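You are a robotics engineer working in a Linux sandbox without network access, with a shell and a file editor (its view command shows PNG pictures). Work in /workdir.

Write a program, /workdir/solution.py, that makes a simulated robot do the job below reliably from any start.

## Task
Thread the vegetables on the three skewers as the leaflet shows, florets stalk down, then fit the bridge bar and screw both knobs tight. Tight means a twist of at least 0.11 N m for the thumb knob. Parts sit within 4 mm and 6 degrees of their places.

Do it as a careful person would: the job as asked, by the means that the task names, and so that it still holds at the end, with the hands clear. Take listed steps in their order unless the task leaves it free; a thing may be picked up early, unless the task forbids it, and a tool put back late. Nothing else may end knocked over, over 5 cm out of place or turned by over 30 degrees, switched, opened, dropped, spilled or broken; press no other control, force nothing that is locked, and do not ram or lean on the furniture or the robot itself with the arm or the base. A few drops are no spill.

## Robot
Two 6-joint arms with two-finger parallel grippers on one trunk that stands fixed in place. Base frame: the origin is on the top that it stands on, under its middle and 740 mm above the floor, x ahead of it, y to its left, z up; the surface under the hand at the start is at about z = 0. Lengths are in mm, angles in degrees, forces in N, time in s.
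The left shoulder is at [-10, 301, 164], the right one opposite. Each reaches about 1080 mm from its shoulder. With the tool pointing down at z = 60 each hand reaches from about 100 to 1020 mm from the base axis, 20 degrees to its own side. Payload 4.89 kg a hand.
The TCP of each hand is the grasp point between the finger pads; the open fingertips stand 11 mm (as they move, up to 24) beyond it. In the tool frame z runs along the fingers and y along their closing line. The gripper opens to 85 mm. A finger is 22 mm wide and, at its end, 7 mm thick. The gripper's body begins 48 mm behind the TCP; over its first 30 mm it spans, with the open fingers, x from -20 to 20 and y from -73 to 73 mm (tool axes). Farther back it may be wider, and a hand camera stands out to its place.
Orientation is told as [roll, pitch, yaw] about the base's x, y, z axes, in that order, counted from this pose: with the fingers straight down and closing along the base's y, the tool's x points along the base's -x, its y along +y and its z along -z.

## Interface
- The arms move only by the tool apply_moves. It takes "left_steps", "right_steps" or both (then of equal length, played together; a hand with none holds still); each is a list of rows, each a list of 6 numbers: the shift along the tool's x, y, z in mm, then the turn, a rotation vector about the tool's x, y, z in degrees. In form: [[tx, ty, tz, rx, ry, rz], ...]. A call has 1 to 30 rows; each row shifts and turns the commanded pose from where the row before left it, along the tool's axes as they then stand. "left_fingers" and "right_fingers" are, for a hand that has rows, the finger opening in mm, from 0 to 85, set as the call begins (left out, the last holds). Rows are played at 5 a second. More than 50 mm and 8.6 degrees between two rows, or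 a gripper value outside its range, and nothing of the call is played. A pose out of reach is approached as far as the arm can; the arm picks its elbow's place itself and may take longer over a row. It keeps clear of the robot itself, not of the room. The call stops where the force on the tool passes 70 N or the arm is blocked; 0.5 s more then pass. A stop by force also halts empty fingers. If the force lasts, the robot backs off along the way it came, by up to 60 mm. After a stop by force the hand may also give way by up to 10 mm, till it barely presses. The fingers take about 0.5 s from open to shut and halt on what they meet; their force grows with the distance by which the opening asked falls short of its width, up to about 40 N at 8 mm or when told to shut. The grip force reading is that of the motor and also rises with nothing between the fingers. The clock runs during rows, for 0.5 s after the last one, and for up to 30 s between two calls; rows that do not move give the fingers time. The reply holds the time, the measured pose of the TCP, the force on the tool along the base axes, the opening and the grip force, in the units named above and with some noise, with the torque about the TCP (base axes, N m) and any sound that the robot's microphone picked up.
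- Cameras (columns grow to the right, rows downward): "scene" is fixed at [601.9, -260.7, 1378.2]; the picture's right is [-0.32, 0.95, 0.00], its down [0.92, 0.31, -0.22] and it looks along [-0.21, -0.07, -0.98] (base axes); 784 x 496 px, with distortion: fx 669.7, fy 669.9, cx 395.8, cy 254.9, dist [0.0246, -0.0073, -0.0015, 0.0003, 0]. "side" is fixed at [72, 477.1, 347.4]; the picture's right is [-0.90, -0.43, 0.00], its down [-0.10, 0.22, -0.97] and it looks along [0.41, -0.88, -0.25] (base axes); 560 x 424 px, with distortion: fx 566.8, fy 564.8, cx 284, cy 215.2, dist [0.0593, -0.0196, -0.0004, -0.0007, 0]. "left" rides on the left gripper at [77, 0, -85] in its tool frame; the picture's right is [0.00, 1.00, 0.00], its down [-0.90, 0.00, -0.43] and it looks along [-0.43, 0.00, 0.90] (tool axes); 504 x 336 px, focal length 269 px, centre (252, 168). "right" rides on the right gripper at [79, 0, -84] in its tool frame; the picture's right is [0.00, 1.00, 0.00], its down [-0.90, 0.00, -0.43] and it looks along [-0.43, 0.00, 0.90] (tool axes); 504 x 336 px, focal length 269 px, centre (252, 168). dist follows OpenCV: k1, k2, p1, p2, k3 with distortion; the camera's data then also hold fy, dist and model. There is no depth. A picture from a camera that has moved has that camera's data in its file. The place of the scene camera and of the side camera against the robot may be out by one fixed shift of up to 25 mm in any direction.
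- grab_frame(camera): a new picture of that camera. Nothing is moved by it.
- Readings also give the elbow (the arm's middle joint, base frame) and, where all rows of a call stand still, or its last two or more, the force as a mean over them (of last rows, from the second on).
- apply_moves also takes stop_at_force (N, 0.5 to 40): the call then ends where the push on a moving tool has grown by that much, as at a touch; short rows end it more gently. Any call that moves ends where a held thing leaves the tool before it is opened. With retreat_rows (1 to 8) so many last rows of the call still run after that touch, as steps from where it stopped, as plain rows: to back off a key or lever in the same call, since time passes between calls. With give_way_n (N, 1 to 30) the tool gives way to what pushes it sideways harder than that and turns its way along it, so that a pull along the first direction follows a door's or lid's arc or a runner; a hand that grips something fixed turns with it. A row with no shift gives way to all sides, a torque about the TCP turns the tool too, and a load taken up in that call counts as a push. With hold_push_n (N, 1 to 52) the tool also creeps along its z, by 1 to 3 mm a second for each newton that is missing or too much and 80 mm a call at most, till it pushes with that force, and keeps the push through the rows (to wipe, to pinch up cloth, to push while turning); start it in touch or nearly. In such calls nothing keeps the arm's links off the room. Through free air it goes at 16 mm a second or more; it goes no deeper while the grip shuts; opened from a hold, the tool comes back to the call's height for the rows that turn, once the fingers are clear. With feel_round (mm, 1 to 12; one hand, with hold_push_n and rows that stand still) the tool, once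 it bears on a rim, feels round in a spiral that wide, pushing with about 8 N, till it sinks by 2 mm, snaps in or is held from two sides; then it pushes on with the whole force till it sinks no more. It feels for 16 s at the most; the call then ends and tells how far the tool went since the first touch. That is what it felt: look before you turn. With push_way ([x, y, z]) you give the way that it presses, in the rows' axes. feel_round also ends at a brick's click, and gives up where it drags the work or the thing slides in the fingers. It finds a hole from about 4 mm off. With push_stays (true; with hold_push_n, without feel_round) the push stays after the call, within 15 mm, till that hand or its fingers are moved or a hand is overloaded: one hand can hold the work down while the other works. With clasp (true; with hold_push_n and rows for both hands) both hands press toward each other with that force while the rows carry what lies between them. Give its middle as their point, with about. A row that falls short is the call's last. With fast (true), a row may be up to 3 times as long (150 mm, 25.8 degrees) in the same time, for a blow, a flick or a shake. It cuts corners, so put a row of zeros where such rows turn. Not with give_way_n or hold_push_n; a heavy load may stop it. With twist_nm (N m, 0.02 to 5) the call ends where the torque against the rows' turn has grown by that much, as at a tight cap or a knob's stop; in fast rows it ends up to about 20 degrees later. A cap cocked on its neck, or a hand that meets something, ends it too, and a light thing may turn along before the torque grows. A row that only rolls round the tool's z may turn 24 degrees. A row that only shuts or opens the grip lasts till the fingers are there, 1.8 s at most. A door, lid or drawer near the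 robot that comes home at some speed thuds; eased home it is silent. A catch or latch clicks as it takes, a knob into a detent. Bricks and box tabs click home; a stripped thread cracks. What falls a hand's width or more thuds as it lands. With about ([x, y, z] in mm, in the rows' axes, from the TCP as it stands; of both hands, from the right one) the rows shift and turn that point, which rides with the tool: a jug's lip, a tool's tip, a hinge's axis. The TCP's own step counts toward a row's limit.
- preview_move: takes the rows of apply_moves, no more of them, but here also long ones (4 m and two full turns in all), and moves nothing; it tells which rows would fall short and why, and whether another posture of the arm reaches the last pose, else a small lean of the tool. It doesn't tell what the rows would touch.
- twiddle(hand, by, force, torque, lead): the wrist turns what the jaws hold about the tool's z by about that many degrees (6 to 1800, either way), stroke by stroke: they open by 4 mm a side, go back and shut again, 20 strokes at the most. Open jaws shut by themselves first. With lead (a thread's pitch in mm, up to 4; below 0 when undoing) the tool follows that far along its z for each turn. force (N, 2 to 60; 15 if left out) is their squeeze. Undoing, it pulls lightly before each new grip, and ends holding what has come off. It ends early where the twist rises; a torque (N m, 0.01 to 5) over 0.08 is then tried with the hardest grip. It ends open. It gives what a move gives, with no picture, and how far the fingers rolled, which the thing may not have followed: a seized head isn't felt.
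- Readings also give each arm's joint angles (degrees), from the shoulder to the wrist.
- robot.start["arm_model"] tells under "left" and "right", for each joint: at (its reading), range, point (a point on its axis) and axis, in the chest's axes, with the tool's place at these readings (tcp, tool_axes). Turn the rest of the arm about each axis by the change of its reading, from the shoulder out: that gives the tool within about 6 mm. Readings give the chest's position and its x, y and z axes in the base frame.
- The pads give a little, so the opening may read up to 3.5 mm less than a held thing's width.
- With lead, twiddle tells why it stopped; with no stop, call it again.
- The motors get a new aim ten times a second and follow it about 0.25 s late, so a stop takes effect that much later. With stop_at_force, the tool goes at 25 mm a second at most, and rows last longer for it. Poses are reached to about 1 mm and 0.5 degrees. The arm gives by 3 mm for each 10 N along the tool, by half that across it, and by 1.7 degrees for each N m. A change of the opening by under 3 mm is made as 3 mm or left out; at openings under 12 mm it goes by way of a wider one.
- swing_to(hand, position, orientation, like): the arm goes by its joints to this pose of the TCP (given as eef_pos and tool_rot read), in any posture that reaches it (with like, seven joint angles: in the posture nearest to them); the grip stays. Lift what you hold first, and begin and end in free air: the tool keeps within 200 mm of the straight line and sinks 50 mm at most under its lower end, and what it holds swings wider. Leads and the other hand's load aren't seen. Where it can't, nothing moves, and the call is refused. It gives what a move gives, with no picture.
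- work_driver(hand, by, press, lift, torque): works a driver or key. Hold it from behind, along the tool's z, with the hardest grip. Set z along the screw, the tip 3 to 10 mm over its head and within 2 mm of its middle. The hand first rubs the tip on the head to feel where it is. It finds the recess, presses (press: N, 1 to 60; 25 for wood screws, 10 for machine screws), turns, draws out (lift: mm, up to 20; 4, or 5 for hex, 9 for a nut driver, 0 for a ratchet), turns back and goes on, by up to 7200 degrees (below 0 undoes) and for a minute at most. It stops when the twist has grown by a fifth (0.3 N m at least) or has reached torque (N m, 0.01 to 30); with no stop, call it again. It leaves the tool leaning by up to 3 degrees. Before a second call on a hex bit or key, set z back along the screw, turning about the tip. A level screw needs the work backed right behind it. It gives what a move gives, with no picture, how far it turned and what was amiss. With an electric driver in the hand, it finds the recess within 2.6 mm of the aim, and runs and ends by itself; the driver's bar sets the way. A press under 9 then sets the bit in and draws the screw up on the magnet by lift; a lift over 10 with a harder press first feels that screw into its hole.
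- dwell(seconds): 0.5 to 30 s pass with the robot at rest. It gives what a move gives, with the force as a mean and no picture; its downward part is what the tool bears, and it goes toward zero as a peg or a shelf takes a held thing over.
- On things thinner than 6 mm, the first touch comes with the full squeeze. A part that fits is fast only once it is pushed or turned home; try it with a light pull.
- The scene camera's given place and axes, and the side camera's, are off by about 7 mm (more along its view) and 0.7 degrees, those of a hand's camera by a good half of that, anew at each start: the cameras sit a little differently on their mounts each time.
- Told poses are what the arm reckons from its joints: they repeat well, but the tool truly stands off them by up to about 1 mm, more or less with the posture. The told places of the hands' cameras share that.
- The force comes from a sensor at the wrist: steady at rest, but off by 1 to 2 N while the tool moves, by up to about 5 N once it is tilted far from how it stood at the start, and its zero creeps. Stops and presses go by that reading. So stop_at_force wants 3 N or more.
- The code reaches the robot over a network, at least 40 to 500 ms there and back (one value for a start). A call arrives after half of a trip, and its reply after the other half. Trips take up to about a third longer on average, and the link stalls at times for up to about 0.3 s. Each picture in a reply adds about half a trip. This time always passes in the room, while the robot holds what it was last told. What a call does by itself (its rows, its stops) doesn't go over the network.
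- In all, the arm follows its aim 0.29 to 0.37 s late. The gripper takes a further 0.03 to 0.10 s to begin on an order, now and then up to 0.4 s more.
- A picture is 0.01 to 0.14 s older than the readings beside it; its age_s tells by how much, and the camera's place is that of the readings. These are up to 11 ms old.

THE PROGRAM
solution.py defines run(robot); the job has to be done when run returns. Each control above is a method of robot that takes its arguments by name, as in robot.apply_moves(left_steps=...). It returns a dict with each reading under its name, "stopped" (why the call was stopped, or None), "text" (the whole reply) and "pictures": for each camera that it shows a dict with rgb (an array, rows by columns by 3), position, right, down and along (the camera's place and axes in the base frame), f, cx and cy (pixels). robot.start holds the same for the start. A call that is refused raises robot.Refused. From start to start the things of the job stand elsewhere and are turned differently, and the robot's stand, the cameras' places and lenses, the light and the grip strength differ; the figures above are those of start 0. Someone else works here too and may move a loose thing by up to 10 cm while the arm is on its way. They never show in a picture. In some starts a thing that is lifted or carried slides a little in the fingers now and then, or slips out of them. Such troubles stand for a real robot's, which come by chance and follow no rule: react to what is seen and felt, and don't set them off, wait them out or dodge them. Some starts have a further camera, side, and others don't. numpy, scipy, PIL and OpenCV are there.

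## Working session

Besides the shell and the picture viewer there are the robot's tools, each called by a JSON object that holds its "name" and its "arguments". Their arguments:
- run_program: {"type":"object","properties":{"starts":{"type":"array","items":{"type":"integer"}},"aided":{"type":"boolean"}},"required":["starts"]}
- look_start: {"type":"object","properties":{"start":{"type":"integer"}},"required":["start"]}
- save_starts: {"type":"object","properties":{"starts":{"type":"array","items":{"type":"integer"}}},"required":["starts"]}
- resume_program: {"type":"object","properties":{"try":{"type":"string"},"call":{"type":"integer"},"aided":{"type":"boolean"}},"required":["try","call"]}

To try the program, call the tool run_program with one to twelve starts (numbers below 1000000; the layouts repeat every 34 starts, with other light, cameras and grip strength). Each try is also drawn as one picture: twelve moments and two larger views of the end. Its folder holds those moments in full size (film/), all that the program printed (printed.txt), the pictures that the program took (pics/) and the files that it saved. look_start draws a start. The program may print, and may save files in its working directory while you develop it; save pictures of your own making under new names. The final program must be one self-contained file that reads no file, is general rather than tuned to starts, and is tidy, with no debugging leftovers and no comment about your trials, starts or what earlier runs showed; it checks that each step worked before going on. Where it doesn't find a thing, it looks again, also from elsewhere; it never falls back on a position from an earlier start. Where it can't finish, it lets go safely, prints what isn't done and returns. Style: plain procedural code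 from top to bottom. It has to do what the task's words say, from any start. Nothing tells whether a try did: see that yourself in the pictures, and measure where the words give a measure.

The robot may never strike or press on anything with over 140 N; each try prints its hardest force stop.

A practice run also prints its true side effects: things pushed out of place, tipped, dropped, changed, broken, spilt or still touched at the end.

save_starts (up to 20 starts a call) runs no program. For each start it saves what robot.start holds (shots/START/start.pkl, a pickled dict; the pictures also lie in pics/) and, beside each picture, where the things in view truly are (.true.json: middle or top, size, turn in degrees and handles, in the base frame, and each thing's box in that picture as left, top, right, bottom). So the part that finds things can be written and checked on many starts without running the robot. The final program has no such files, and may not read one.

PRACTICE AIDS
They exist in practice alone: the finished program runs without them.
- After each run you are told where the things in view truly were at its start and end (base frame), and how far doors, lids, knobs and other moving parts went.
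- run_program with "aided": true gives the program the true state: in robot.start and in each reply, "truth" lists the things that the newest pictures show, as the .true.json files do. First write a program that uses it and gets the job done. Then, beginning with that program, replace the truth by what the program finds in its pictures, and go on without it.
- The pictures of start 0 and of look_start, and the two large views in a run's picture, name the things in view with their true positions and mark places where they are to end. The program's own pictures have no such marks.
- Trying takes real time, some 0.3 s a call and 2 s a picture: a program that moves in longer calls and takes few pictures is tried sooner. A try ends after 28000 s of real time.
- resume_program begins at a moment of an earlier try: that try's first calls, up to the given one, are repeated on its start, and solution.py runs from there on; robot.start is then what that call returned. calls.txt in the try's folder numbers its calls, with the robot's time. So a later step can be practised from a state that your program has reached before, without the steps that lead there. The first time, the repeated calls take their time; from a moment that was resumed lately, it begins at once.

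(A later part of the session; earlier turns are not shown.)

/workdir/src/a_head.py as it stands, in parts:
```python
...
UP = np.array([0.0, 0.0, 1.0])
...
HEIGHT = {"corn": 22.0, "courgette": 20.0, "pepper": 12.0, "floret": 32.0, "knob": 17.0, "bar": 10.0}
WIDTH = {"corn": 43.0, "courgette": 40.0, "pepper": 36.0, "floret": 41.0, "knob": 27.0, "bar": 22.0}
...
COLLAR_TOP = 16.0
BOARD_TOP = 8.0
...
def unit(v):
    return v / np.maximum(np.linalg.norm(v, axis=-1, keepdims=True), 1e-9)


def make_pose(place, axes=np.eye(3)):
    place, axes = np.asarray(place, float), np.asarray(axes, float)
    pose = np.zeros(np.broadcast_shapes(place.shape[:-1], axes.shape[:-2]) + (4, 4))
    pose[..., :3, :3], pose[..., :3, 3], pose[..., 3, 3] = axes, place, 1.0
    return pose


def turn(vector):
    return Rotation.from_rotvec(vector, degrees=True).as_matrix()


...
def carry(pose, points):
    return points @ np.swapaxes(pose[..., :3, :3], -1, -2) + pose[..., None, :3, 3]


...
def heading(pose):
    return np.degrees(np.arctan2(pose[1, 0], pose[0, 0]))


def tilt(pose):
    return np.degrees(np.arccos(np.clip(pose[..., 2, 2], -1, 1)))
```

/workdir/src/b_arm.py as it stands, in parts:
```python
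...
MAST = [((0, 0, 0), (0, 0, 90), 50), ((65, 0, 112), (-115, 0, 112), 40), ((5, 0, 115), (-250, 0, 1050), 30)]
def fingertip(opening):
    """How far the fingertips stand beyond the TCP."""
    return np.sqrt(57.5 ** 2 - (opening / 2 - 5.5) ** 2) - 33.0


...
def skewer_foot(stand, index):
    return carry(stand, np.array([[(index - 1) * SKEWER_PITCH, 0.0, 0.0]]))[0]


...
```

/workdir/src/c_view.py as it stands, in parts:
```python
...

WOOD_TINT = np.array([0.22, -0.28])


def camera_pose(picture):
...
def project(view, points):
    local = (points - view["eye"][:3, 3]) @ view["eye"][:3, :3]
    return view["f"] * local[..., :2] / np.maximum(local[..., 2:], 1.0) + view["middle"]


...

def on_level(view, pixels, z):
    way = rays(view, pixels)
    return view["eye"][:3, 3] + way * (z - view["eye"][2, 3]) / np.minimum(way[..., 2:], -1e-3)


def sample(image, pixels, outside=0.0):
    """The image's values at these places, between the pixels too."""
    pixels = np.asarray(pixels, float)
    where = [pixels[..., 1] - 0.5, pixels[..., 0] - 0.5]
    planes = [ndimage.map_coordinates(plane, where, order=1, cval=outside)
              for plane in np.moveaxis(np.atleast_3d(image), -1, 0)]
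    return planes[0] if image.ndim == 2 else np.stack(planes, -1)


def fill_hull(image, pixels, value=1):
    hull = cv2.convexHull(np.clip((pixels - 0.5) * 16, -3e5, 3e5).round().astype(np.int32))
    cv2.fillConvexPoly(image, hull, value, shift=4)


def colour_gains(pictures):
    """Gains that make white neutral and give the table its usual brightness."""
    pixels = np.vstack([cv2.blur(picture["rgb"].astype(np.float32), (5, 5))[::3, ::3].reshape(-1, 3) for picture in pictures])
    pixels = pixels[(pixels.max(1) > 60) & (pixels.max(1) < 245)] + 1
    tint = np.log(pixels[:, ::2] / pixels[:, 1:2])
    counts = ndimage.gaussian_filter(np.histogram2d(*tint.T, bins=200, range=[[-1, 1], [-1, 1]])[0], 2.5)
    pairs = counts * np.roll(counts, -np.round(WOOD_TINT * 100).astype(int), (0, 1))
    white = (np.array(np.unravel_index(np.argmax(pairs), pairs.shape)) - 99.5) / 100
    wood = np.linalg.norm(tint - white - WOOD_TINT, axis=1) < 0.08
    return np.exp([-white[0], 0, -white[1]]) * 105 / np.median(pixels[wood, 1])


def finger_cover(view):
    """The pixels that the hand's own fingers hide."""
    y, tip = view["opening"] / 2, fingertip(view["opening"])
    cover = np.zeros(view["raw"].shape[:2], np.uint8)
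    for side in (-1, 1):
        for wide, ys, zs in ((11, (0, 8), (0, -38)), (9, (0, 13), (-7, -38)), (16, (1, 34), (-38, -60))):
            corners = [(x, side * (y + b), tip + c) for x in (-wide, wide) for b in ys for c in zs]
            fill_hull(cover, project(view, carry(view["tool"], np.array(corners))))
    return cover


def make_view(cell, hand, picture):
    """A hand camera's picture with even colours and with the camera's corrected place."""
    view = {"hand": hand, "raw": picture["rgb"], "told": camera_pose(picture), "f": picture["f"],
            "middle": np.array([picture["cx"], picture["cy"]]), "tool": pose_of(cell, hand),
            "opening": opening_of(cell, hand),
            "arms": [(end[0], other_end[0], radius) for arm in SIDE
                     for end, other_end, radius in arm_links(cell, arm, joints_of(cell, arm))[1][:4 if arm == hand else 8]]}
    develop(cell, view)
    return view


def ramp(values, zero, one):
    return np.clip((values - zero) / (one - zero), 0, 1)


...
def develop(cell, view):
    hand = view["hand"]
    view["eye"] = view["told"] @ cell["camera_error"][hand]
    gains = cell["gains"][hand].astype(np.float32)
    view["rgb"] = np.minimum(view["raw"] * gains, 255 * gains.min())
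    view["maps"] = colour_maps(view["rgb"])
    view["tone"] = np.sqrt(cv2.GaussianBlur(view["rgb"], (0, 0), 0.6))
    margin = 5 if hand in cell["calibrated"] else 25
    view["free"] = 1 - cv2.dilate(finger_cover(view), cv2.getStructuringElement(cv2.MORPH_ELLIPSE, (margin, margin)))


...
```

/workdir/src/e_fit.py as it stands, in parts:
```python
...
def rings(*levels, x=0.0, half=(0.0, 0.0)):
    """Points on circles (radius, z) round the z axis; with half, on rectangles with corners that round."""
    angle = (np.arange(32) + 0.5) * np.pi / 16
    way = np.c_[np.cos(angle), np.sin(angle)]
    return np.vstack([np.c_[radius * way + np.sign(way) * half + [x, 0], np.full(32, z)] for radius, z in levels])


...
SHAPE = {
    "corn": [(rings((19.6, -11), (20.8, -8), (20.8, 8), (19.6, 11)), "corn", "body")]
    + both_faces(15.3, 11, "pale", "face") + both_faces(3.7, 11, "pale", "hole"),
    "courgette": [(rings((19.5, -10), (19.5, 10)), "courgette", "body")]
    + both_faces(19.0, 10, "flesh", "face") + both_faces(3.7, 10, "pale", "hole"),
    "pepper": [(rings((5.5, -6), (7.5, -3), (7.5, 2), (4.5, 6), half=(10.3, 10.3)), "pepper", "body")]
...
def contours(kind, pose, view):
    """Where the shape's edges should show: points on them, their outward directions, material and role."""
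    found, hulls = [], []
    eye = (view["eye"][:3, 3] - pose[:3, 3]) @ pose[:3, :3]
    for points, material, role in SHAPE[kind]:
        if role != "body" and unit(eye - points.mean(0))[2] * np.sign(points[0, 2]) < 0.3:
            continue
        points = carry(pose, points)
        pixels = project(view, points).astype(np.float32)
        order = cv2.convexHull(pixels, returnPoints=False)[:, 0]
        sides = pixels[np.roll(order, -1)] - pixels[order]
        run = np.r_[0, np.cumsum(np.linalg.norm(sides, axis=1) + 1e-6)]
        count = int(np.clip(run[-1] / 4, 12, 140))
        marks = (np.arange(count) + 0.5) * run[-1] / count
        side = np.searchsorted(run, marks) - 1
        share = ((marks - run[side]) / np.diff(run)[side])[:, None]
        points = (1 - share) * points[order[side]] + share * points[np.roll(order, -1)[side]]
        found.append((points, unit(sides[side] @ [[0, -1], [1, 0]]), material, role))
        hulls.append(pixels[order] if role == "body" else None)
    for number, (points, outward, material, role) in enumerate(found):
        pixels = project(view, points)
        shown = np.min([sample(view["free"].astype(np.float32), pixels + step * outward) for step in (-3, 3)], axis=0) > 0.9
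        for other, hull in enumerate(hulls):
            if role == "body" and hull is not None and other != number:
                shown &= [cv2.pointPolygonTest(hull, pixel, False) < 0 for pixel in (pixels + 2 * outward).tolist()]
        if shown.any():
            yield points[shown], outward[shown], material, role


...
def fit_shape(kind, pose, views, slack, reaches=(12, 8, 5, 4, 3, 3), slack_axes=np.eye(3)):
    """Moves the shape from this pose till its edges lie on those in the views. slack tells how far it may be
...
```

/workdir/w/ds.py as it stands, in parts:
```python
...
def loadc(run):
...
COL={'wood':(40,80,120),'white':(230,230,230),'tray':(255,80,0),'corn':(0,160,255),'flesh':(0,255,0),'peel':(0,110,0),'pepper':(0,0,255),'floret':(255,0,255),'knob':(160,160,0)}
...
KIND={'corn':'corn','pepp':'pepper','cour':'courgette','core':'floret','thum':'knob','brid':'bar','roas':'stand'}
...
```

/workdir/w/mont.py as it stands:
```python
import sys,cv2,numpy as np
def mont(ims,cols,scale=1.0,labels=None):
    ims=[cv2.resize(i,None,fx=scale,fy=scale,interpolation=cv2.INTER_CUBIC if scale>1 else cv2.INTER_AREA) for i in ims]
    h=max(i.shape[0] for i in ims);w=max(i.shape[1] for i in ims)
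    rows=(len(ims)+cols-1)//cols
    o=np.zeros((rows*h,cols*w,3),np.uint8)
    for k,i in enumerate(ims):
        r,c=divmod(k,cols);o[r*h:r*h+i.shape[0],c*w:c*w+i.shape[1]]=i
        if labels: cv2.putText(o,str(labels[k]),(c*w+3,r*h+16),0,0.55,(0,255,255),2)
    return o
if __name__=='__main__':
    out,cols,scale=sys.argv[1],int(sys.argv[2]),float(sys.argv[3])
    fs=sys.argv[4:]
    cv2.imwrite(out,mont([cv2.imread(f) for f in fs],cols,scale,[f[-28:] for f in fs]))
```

View /workdir/w/a.png

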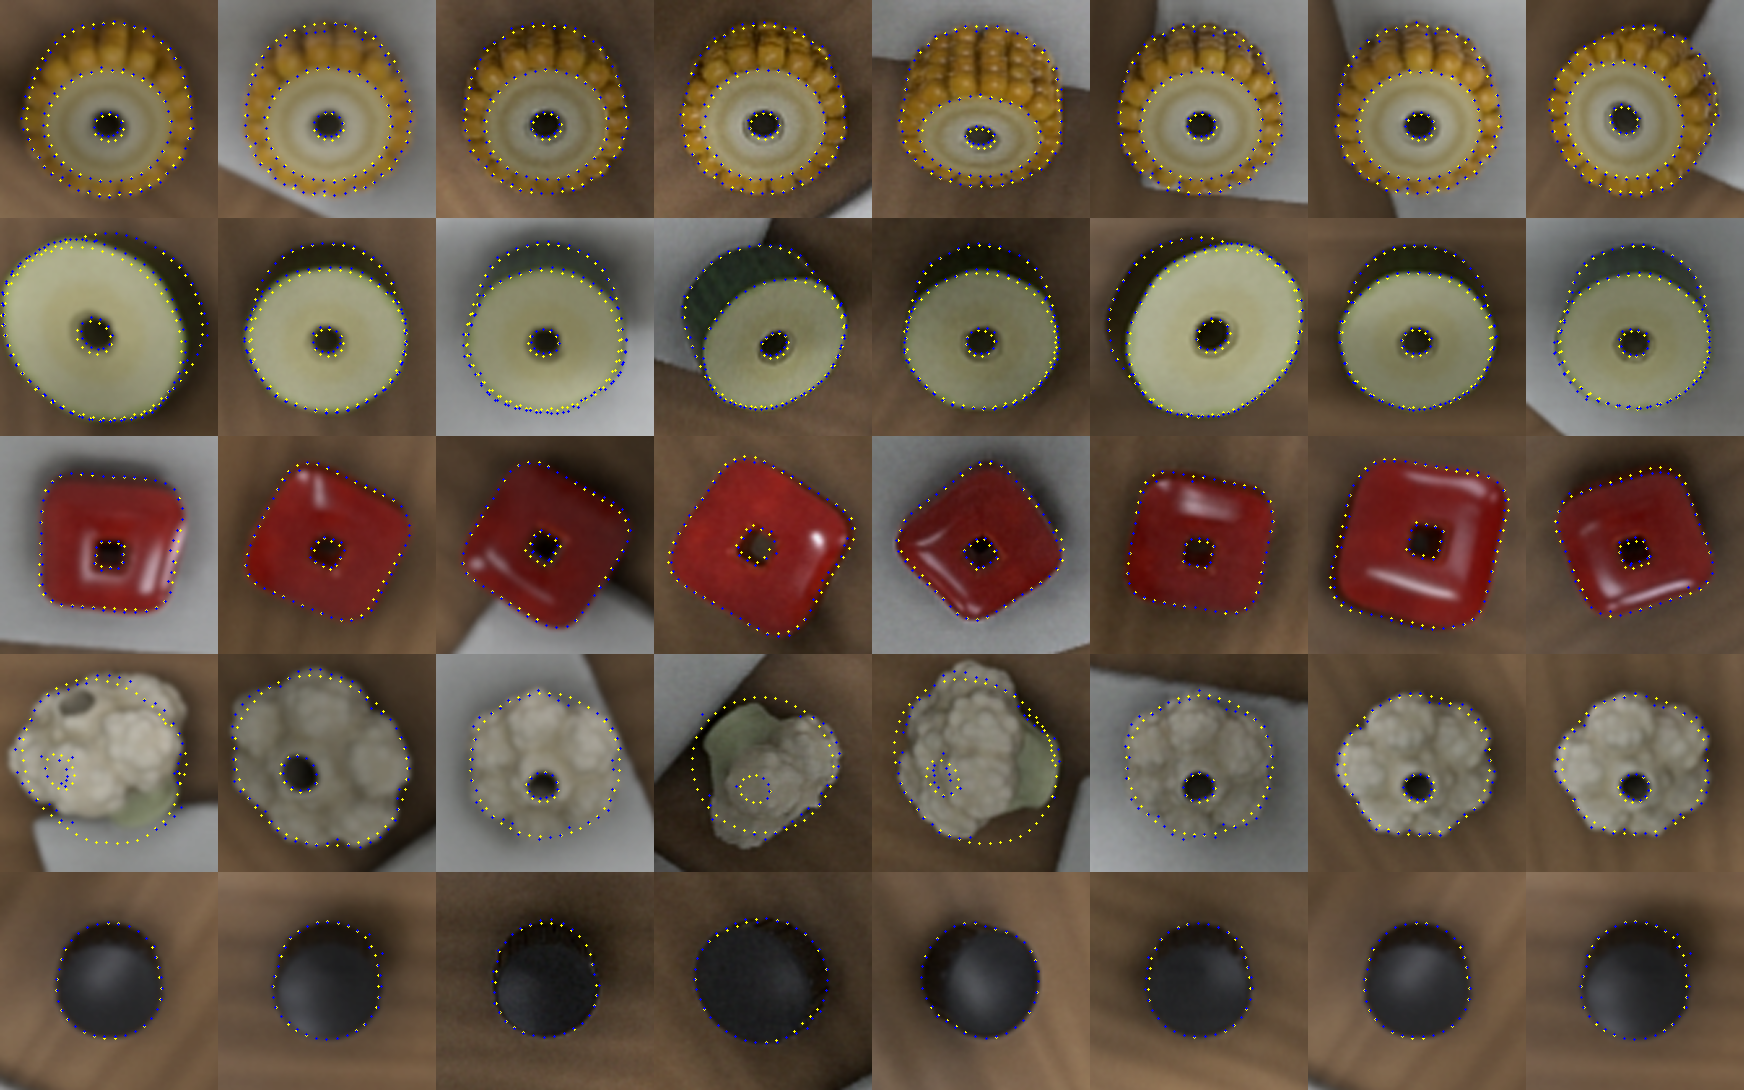

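```bash
cd /workdir; python - <<'E'
s=open('src/c_view.py').read()
a=s.index('def fill_hull(');b=s.index('def colour_gains')
s=s[:a]+'''def blot_out(mask, view, points):
    """Clears the pixels that a convex body with these corners hides."""
    points = np.asarray(points, float)
    points = points[(points - view["eye"][:3, 3]) @ view["eye"][:3, 2] > 15]
    if len(points) > 2:
        pixels = np.clip((project(view, points) - 0.5) * 16, -3e5, 3e5).round().astype(np.int32)
        cv2.fillConvexPoly(mask, cv2.convexHull(pixels), 0, shift=4)


'''+s[b:]
a=s.index('def finger_cover(');b=s.index('def make_view')
s=s[:a]+'''def clear_of_robot(view):
    """The pixels that neither the fingers nor the arms hide."""
    y, tip = view["opening"] / 2, fingertip(view["opening"])
    mask = np.ones(view["raw"].shape[:2], np.uint8)
    for side in (-1, 1):
        for wide, ys, zs in ((11, (0, 8), (0, -38)), (9, (0, 13), (-7, -38)), (16, (1, 34), (-38, -60))):
            corners = [(x, side * (y + b), tip + c) for x in (-wide, wide) for b in ys for c in zs]
            blot_out(mask, view, carry(view["tool"], np.array(corners)))
    for end, other_end, radius in view["arms"] + MAST:
        blot_out(mask, view, (np.linspace(end, other_end, 6)[:, None] + radius * BALL).reshape(-1, 3))
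    return mask


'''+s[b:]
s=s.replace('''view["free"] = 1 - cv2.dilate(finger_cover(view), cv2.getStructuringElement(cv2.MORPH_ELLIPSE, (margin, margin)))''',
'''view["free"] = cv2.erode(clear_of_robot(view), cv2.getStructuringElement(cv2.MORPH_ELLIPSE, (margin, margin)))''')
s=s.replace('''WOOD_TINT = np.array([0.22, -0.28])
''','''WOOD_TINT = np.array([0.22, -0.28])
BALL = unit(np.array([way for way in itertools.product((-1.0, 0.0, 1.0), repeat=3) if any(way)]))
''')
a=s.index('def sample(');b=s.index('def blot_out')
s=s[:a]+'''def sample(image, pixels):
    """The image's values at these places, between the pixels too; 0 outside."""
    where = np.clip(pixels - 0.5, -10, 5000).astype(np.float32).reshape(-1, pixels.shape[-2], 2)
    values = cv2.remap(np.asarray(image, np.float32), where, None, cv2.INTER_LINEAR)
    return values.reshape(pixels.shape[:-1] + image.shape[2:])


'''+s[b:]
a=s.index('def on_level(');b=s.index('def sample(')
s=s[:a]+s[b:]
open('src/c_view.py','w').write(s)
s=open('src/e_fit.py').read()
s=s.replace('view["free"].astype(np.float32)','view["free"]')
open('src/e_fit.py','w').write(s)
E
cat > src/f_find.py <<'E'
# ---------------------------------------------------------------- finding things on the table

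MAP_STEP = 3.0
MAP_X, MAP_Y = np.arange(-40.0, 790.0, MAP_STEP), np.arange(-1080.0, 520.0, MAP_STEP)
MAP = np.stack(np.broadcast_arrays(MAP_X[:, None], MAP_Y, 0.0), -1)
LEAFLET_LIMIT = 495.0


def map_cells(points):
    cells = np.round((points[..., :2] - MAP[0, 0, :2]) / MAP_STEP).astype(int)
    return tuple(np.moveaxis(np.clip(cells, 0, np.array(MAP.shape[:2]) - 1), -1, 0))


def seen_as(views, points, material):
    """For each point, whether some view shows this material right behind it."""
    return np.max([sample(view["maps"][material] * view["free"], project(view, points)) for view in views], axis=0) > 0.6


def measure_room(cell):
    """Takes the walls to stand where the wood ends, and leaflets where the far strip of the table is hidden."""
    wood = ndimage.binary_opening(seen_as(cell["survey"], MAP, "wood"), np.ones((3, 3)))
    rows, columns = MAP_Y[wood[MAP_X > 60].sum(0) > 12], MAP_X[wood.sum(1) > 12]
    cell["side_wall"] = min(cell["arm_extent"], rows.min(initial=0.0) - 6)
    cell["far_wall"] = max(LEAFLET_LIMIT + 200, columns.max(initial=0.0) + 6)
    hidden = ndimage.label(wood[(MAP_X > 630) & (MAP_X < 680)].sum(0) < 3)[0]
    fronts = np.max(wood * np.where(MAP_X < 630, MAP_X, 0)[:, None], axis=0)
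    cell["leaflets"] = [(max(LEAFLET_LIMIT, np.percentile(fronts[run][8:-8], 85) - 2), MAP_Y[run][0] - 3, MAP_Y[run][-1] + 3)
                        for run, in ndimage.find_objects(hidden) if len(MAP_Y[run]) > 30]


def clear_of_furniture(cell, view):
    """The pixels that neither the robot, a leaflet nor a threaded part hides."""
    mask = view["free"].copy()
    for front, low, high in cell["leaflets"]:
        blot_out(mask, view, [(front + back, y, z) for y in np.linspace(low, high, 12)
                              for back, z in ((0, 0), (45, 90), (90, 180), (135, 265), (230, 0))])
    for index, stack in enumerate(cell["stacks"]):
        if stack:
            levels = [(24, COLLAR_TOP), (24, stack_top(cell, index) + 2)]
            blot_out(mask, view, rings(*levels) + skewer_foot(cell["stand"], index))
    return mask


def top_view(cell, views, z=15.0):
    """The views laid out as one map from above: each material's share, and how well each spot was seen."""
    points, total, maps = MAP + z * UP, np.zeros(MAP.shape[:2]), {}
    for view in views:
        sight = view["eye"][:3, 3] - points
        steep, pixels = unit(sight)[..., 2], project(view, points)
        weight = sample(clear_of_furniture(cell, view), pixels) * ramp(steep, 0.55, 1.0) ** 2 * (sight @ view["eye"][:3, 2] < -30)
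        total += weight
        for name in ("wood", "white", "tray", "metal", "corn", "courgette", "pepper", "floret", "knob"):
            maps[name] = maps.get(name, 0) + weight * sample(view["maps"][name], pixels)
    on_table = (MAP[..., 1] > cell["side_wall"] + 8) & (MAP[..., 0] < cell["far_wall"] - 8) & (total > 0.01)
    return dict({name: (share * on_table / (total + 1e-6)).astype(np.float32) for name, share in maps.items()}, seen=total)


def mean_round(image, outer, inner=0.0):
    steps = np.arange(-20, 21) * MAP_STEP
    off = np.hypot(steps[:, None], steps)
    ring = (off <= outer) & (off >= inner)
    return cv2.filter2D(image, -1, ring / ring.sum())


def peaks(score, least, apart):
    """The map's cells with the highest scores, best first."""
    cells = np.argwhere((score == ndimage.maximum_filter(score, 5)) & (score > least))
    kept = []
    for spot in sorted(map(tuple, cells), key=lambda spot: -score[spot])[:200]:
        if all(np.linalg.norm(MAP[spot] - MAP[other]) > apart for other in kept):
            kept.append(spot)
    return kept


def best_box(image, inner, outer):
    """For each cell, how well a box of these half sizes stands out from its surround, and its best heading."""
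    steps = np.arange(-42, 43) * MAP_STEP
    headings, scores = np.arange(-180, 0, 5), []
    for angle in np.radians(headings):
        x = abs(steps[:, None] * np.cos(angle) + steps * np.sin(angle))
        y = abs(steps * np.cos(angle) - steps[:, None] * np.sin(angle))
        box = (x < inner[0]) & (y < inner[1])
        surround = (x < outer[0]) & (y < outer[1]) & ((x > inner[0] + 6) | (y > inner[1] + 6))
        scores.append(cv2.filter2D(image, -1, box / box.sum() - surround / surround.sum()))
    return np.max(scores, axis=0), headings[np.argmax(scores, axis=0)]


def candidates(chart, kind):
    """Rough poses of what looks like this kind in the map, with their scores, best first."""
    if kind == "stand":
        score, angle = best_box(chart["tray"], (100, 46), (116, 62))
    elif kind == "bar":
        score, angle = best_box(chart["metal"], (79, 8), (92, 22))
    else:
        radius, angle = WIDTH[kind] / 2, np.zeros(MAP.shape[:2])
        score = mean_round(chart[kind], radius - 2) - mean_round(chart[kind], radius + 14, radius + 8)
        if kind == "corn":
            score *= 1.4
        elif kind != "pepper":
            score -= 2 * mean_round(chart["corn"], 22)
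    z = HEIGHT.get(kind, 0.0) / 2
    return [(make_pose(MAP[spot] + z * UP, turn(angle[spot] * UP)), score[spot]) for spot in peaks(score, 0.25, 30)]


def lying_ways(kind):
    """The turns in which a part of this kind may lie, the usual ones first."""
    spins = (0, 30, 60) if kind == "pepper" else (0,)
    yield [turn(spin * UP) for spin in spins]
    leans = {"floret": (25, 56, 90, 125), "bar": ()}.get(kind, (25, 55, 90))
    yield ([turn(way * UP) @ turn([lean, 0, 0]) @ turn(spin * UP) for lean in leans for way in range(0, 360, 45) for spin in spins[:2]]
           + [turn([180, 0, 0])] * (kind == "floret") + [turn([90, 0, 0])] * (kind == "bar"))


def measure_part(kind, rough, views):
    """A loose part's pose from close views, with its score."""
    best, best_score = rough, 0.0
    for ways in lying_ways(kind):
        for way in ways:
            pose = make_pose(rough[:3, 3], rough[:3, :3] @ way)
            pose, scores = fit_shape(kind, pose, views, [15, 15, 8, 15, 15, 25], (14, 10, 6, 4, 3))
            score = (2 * scores["all"] + scores.get("hole", scores["all"])) / 3
            if score > best_score:
                best, best_score = pose, score
        if best_score > 0.68:
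            break
    return settle(kind, best, views), best_score


def settle(kind, pose, views):
    """Refines a loose part's pose; one that lies nearly flat on the table or a board is taken to do so exactly."""
    if kind not in ("floret", "knob") and pose[2, 2] < 0:
        pose = pose @ make_pose([0, 0, 0], turn([180, 0, 0]))
    pose, scores = fit_shape(kind, pose, views, [5, 5, 5, 8, 8, 8], (4, 3, 3))
    foot = pose[2, 3] - HEIGHT[kind] / 2
    level = min((0.0, BOARD_TOP), key=lambda z: abs(z - foot))
    if tilt(pose) < (20 if kind == "bar" else 9) and abs(level - foot) < 4:
        flat = make_pose(pose[:3, 3] + (level - foot) * UP, turn(heading(pose) * UP))
        flat, flat_scores = fit_shape(kind, flat, views, [5, 5, 0.05, 0.05, 0.05, 8], (4, 3, 3))
        if flat_scores["all"] > scores["all"] - 0.07:
            return flat
    return pose


E
cd w; cat > t1.py <<'E'
from ds import *
import time
O=[]
for r in ('006_start3','006_start6','006_start20'):
    cell,V,T=loadc(r);t0=time.time()
    cell['survey']=[v for v in V if v['tag'] in('survey','start','calib')];cell['arm_extent']=-400
    measure_room(cell);print(r,cell['side_wall'],cell['far_wall'],np.array(cell['leaflets']).tolist(),time.time()-t0)
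    ch=top_view(cell,cell['survey']);print(time.time()-t0)
    for kind in SHAPE:
        out=[]
        for P,s in candidates(ch,kind)[:6]:
            d=min((np.linalg.norm(P[:2,3]-t['centre'][:2]),KIND[t['name'][:4]]) for t in T)
            out.append('%.2f(%s)'%(s,'%d'%d[0] if d[1]==kind and d[0]<25 else ('X %s'%(d[1] if d[0]<25 else P[:2,3]))))
        print('  ',kind,*out)
    print(time.time()-t0)
    im=np.clip(sum(ch[k][...,None]*np.array(c) for k,c in dict(COL,courgette=(0,255,0)).items() if k in ch),0,255).astype('u1')
    O.append(im[::-1,::-1])
    for t in T:
        kind=KIND[t['name'][:4]];vs=[v for v in V if v.get('truth')==t]
        if not vs or (t['tilt']==0 and kind not in('floret','bar')): continue
        t0=time.time();C=candidates(top_view(cell,vs),kind);P=min(C,key=lambda c:np.linalg.norm(c[0][:3,3]-t['centre']))[0]
        Q,s=measure_part(kind,P,vs)
        print('    ',kind.ljust(9),Q[:3,3]-t['centre'],'tilt %.1f/%d'%(tilt(Q),t['tilt']),'%.2f'%s,'%.2fs'%(time.time()-t0))
cv2.imwrite('a.png',mont(O,2,1.7))
E
python t1.py
```

```text
006_start3 -540.0 755.0 [[495.0, -1083.0, -534.0], [537.0, -348.0, 72.0], [579.0, 369.0, 522.0]] 0.09446835517883301
0.5264496803283691
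   corn 0.62(1) 0.61(0) 0.60(3)
   courgette 0.98(2) 0.90(2) 0.86(2) 0.58(X [278. 366.])
   pepper 0.97(2) 0.94(1) 0.91(3) 0.90(X [359. 285.])
   floret 0.83(1) 0.69(3) 0.62(2)
   knob 0.84(1) 0.77(1) 0.60(X [ 101. -366.]) 0.53(X [281. 297.]) 0.47(X [ 740. -360.]) 0.46(X [ 107. -471.])
   bar 0.96(3) 0.64(X [ 743. -429.]) 0.63(X [740. 153.]) 0.60(X [ 272. -384.]) 0.60(X [743. 279.]) 0.59(X [407.  18.])
   stand 0.89(2) 0.35(X [ 299. -204.]) 0.35(X [ 365. -216.]) 0.35(X [ 392. -105.]) 0.34(X [326. -93.])
1.4124846458435059
     floret    [ 1.34 -0.69 -0.8 ] tilt 56.7/56 0.69 0.80s
     floret    [0.43 0.06 0.01] tilt 0.0/0 0.69 0.80s
     pepper    [ 0.66 -0.17  0.75] tilt 17.5/19 0.84 0.13s
     floret    [1.41 0.77 0.  ] tilt 0.0/0 0.63 0.94s
     bar       [0.79 0.68 2.91] tilt 13.0/0 0.70 0.45s
006_start6 -540.0 749.0 [[495.0, -1083.0, -534.0], [510.0, -405.0, 27.0], [576.0, 366.0, 522.0]] 0.09139704704284668
0.49147868156433105
   corn 0.84(1) 0.68(2) 0.66(1)
   courgette 0.99(1) 0.95(2) 0.94(2) 0.56(X [275. 363.])
   pepper 0.95(2) 0.94(4) 0.90(X [356. 285.]) 0.90(3)
   floret 0.73(3) 0.68(1) 0.63(1)
   knob 0.85(1) 0.82(1) 0.58(X [278. 297.]) 0.57(X [ 101. -366.]) 0.47(X [ 104. -474.]) 0.28(X [521. 366.])
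   bar 0.88(3) 0.65(X [ 272. -369.]) 0.57(X [476.  81.]) 0.52(X [266.  84.]) 0.52(X [ 341. -438.]) 0.51(X [ 410. -438.])
   stand 0.91(2) 0.35(X [407. -72.]) 0.35(X [ 413. -177.]) 0.35(X [329. -72.]) 0.34(X [ 338. -186.])
1.316277265548706
     floret    [ 0.21  0.18 -0.52] tilt 57.0/56 0.80 0.70s
     courgette [-0.26  0.14 -0.93] tilt 17.8/21 0.88 0.11s
     floret    [ 0.32 -0.57  0.05] tilt 53.5/56 0.68 0.68s
     floret    [0.45 0.27 0.  ] tilt 0.0/0 0.78 0.11s
     corn      [-0.26 -0.2  -0.93] tilt 19.9/22 0.88 0.10s
     bar       [0.68 0.14 2.33] tilt 23.2/0 0.83 0.44s
006_start20 -942.0 752.0 [[495.0, -1083.0, -933.0], [516.0, -777.0, -357.0], [579.0, -36.0, 441.0]] 0.12290573120117188
0.7070567607879639
   corn 0.78(X [356. 372.]) 0.76(4) 0.64(2) 0.59(1)
   courgette 0.96(2) 0.95(1) 0.92(2) 0.90(X [278. -27.]) 0.60(X [503. 402.]) 0.34(X [473. 375.])
   pepper 0.97(2) 0.92(2) 0.89(2) 0.87(X [ 359. -117.])
   floret 0.92(0) 0.89(1) 0.88(3)
   knob 0.84(2) 0.83(2) 0.56(X [464. 357.]) 0.52(X [ 101. -474.]) 0.51(X [278. -99.]) 0.50(X [359.  27.])
   bar 0.93(2) 0.82(X [455.  90.]) 0.62(X [ 737. -117.]) 0.60(X [ 371. -369.]) 0.59(X [464.   0.]) 0.56(X [ 479. -762.])
   stand 0.93(0) 0.35(X [ 416. -594.]) 0.35(X [ 323. -600.]) 0.35(X [ 413. -480.]) 0.35(X [ 332. -483.])
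1.5414283275604248
     floret    [ 1.34 -0.17  0.  ] tilt 0.0/0 0.71 0.11s
     floret    [ 1.05 -1.27  0.  ] tilt 0.0/0 0.75 0.11s
     floret    [ 1.12 -0.55  0.  ] tilt 0.0/0 0.75 0.11s
     corn      [-0.62 -0.79  2.01] tilt 17.9/20 0.86 0.10s
     bar       [ 0.85 -0.54  0.01] tilt 0.0/0 0.83 0.42s
```

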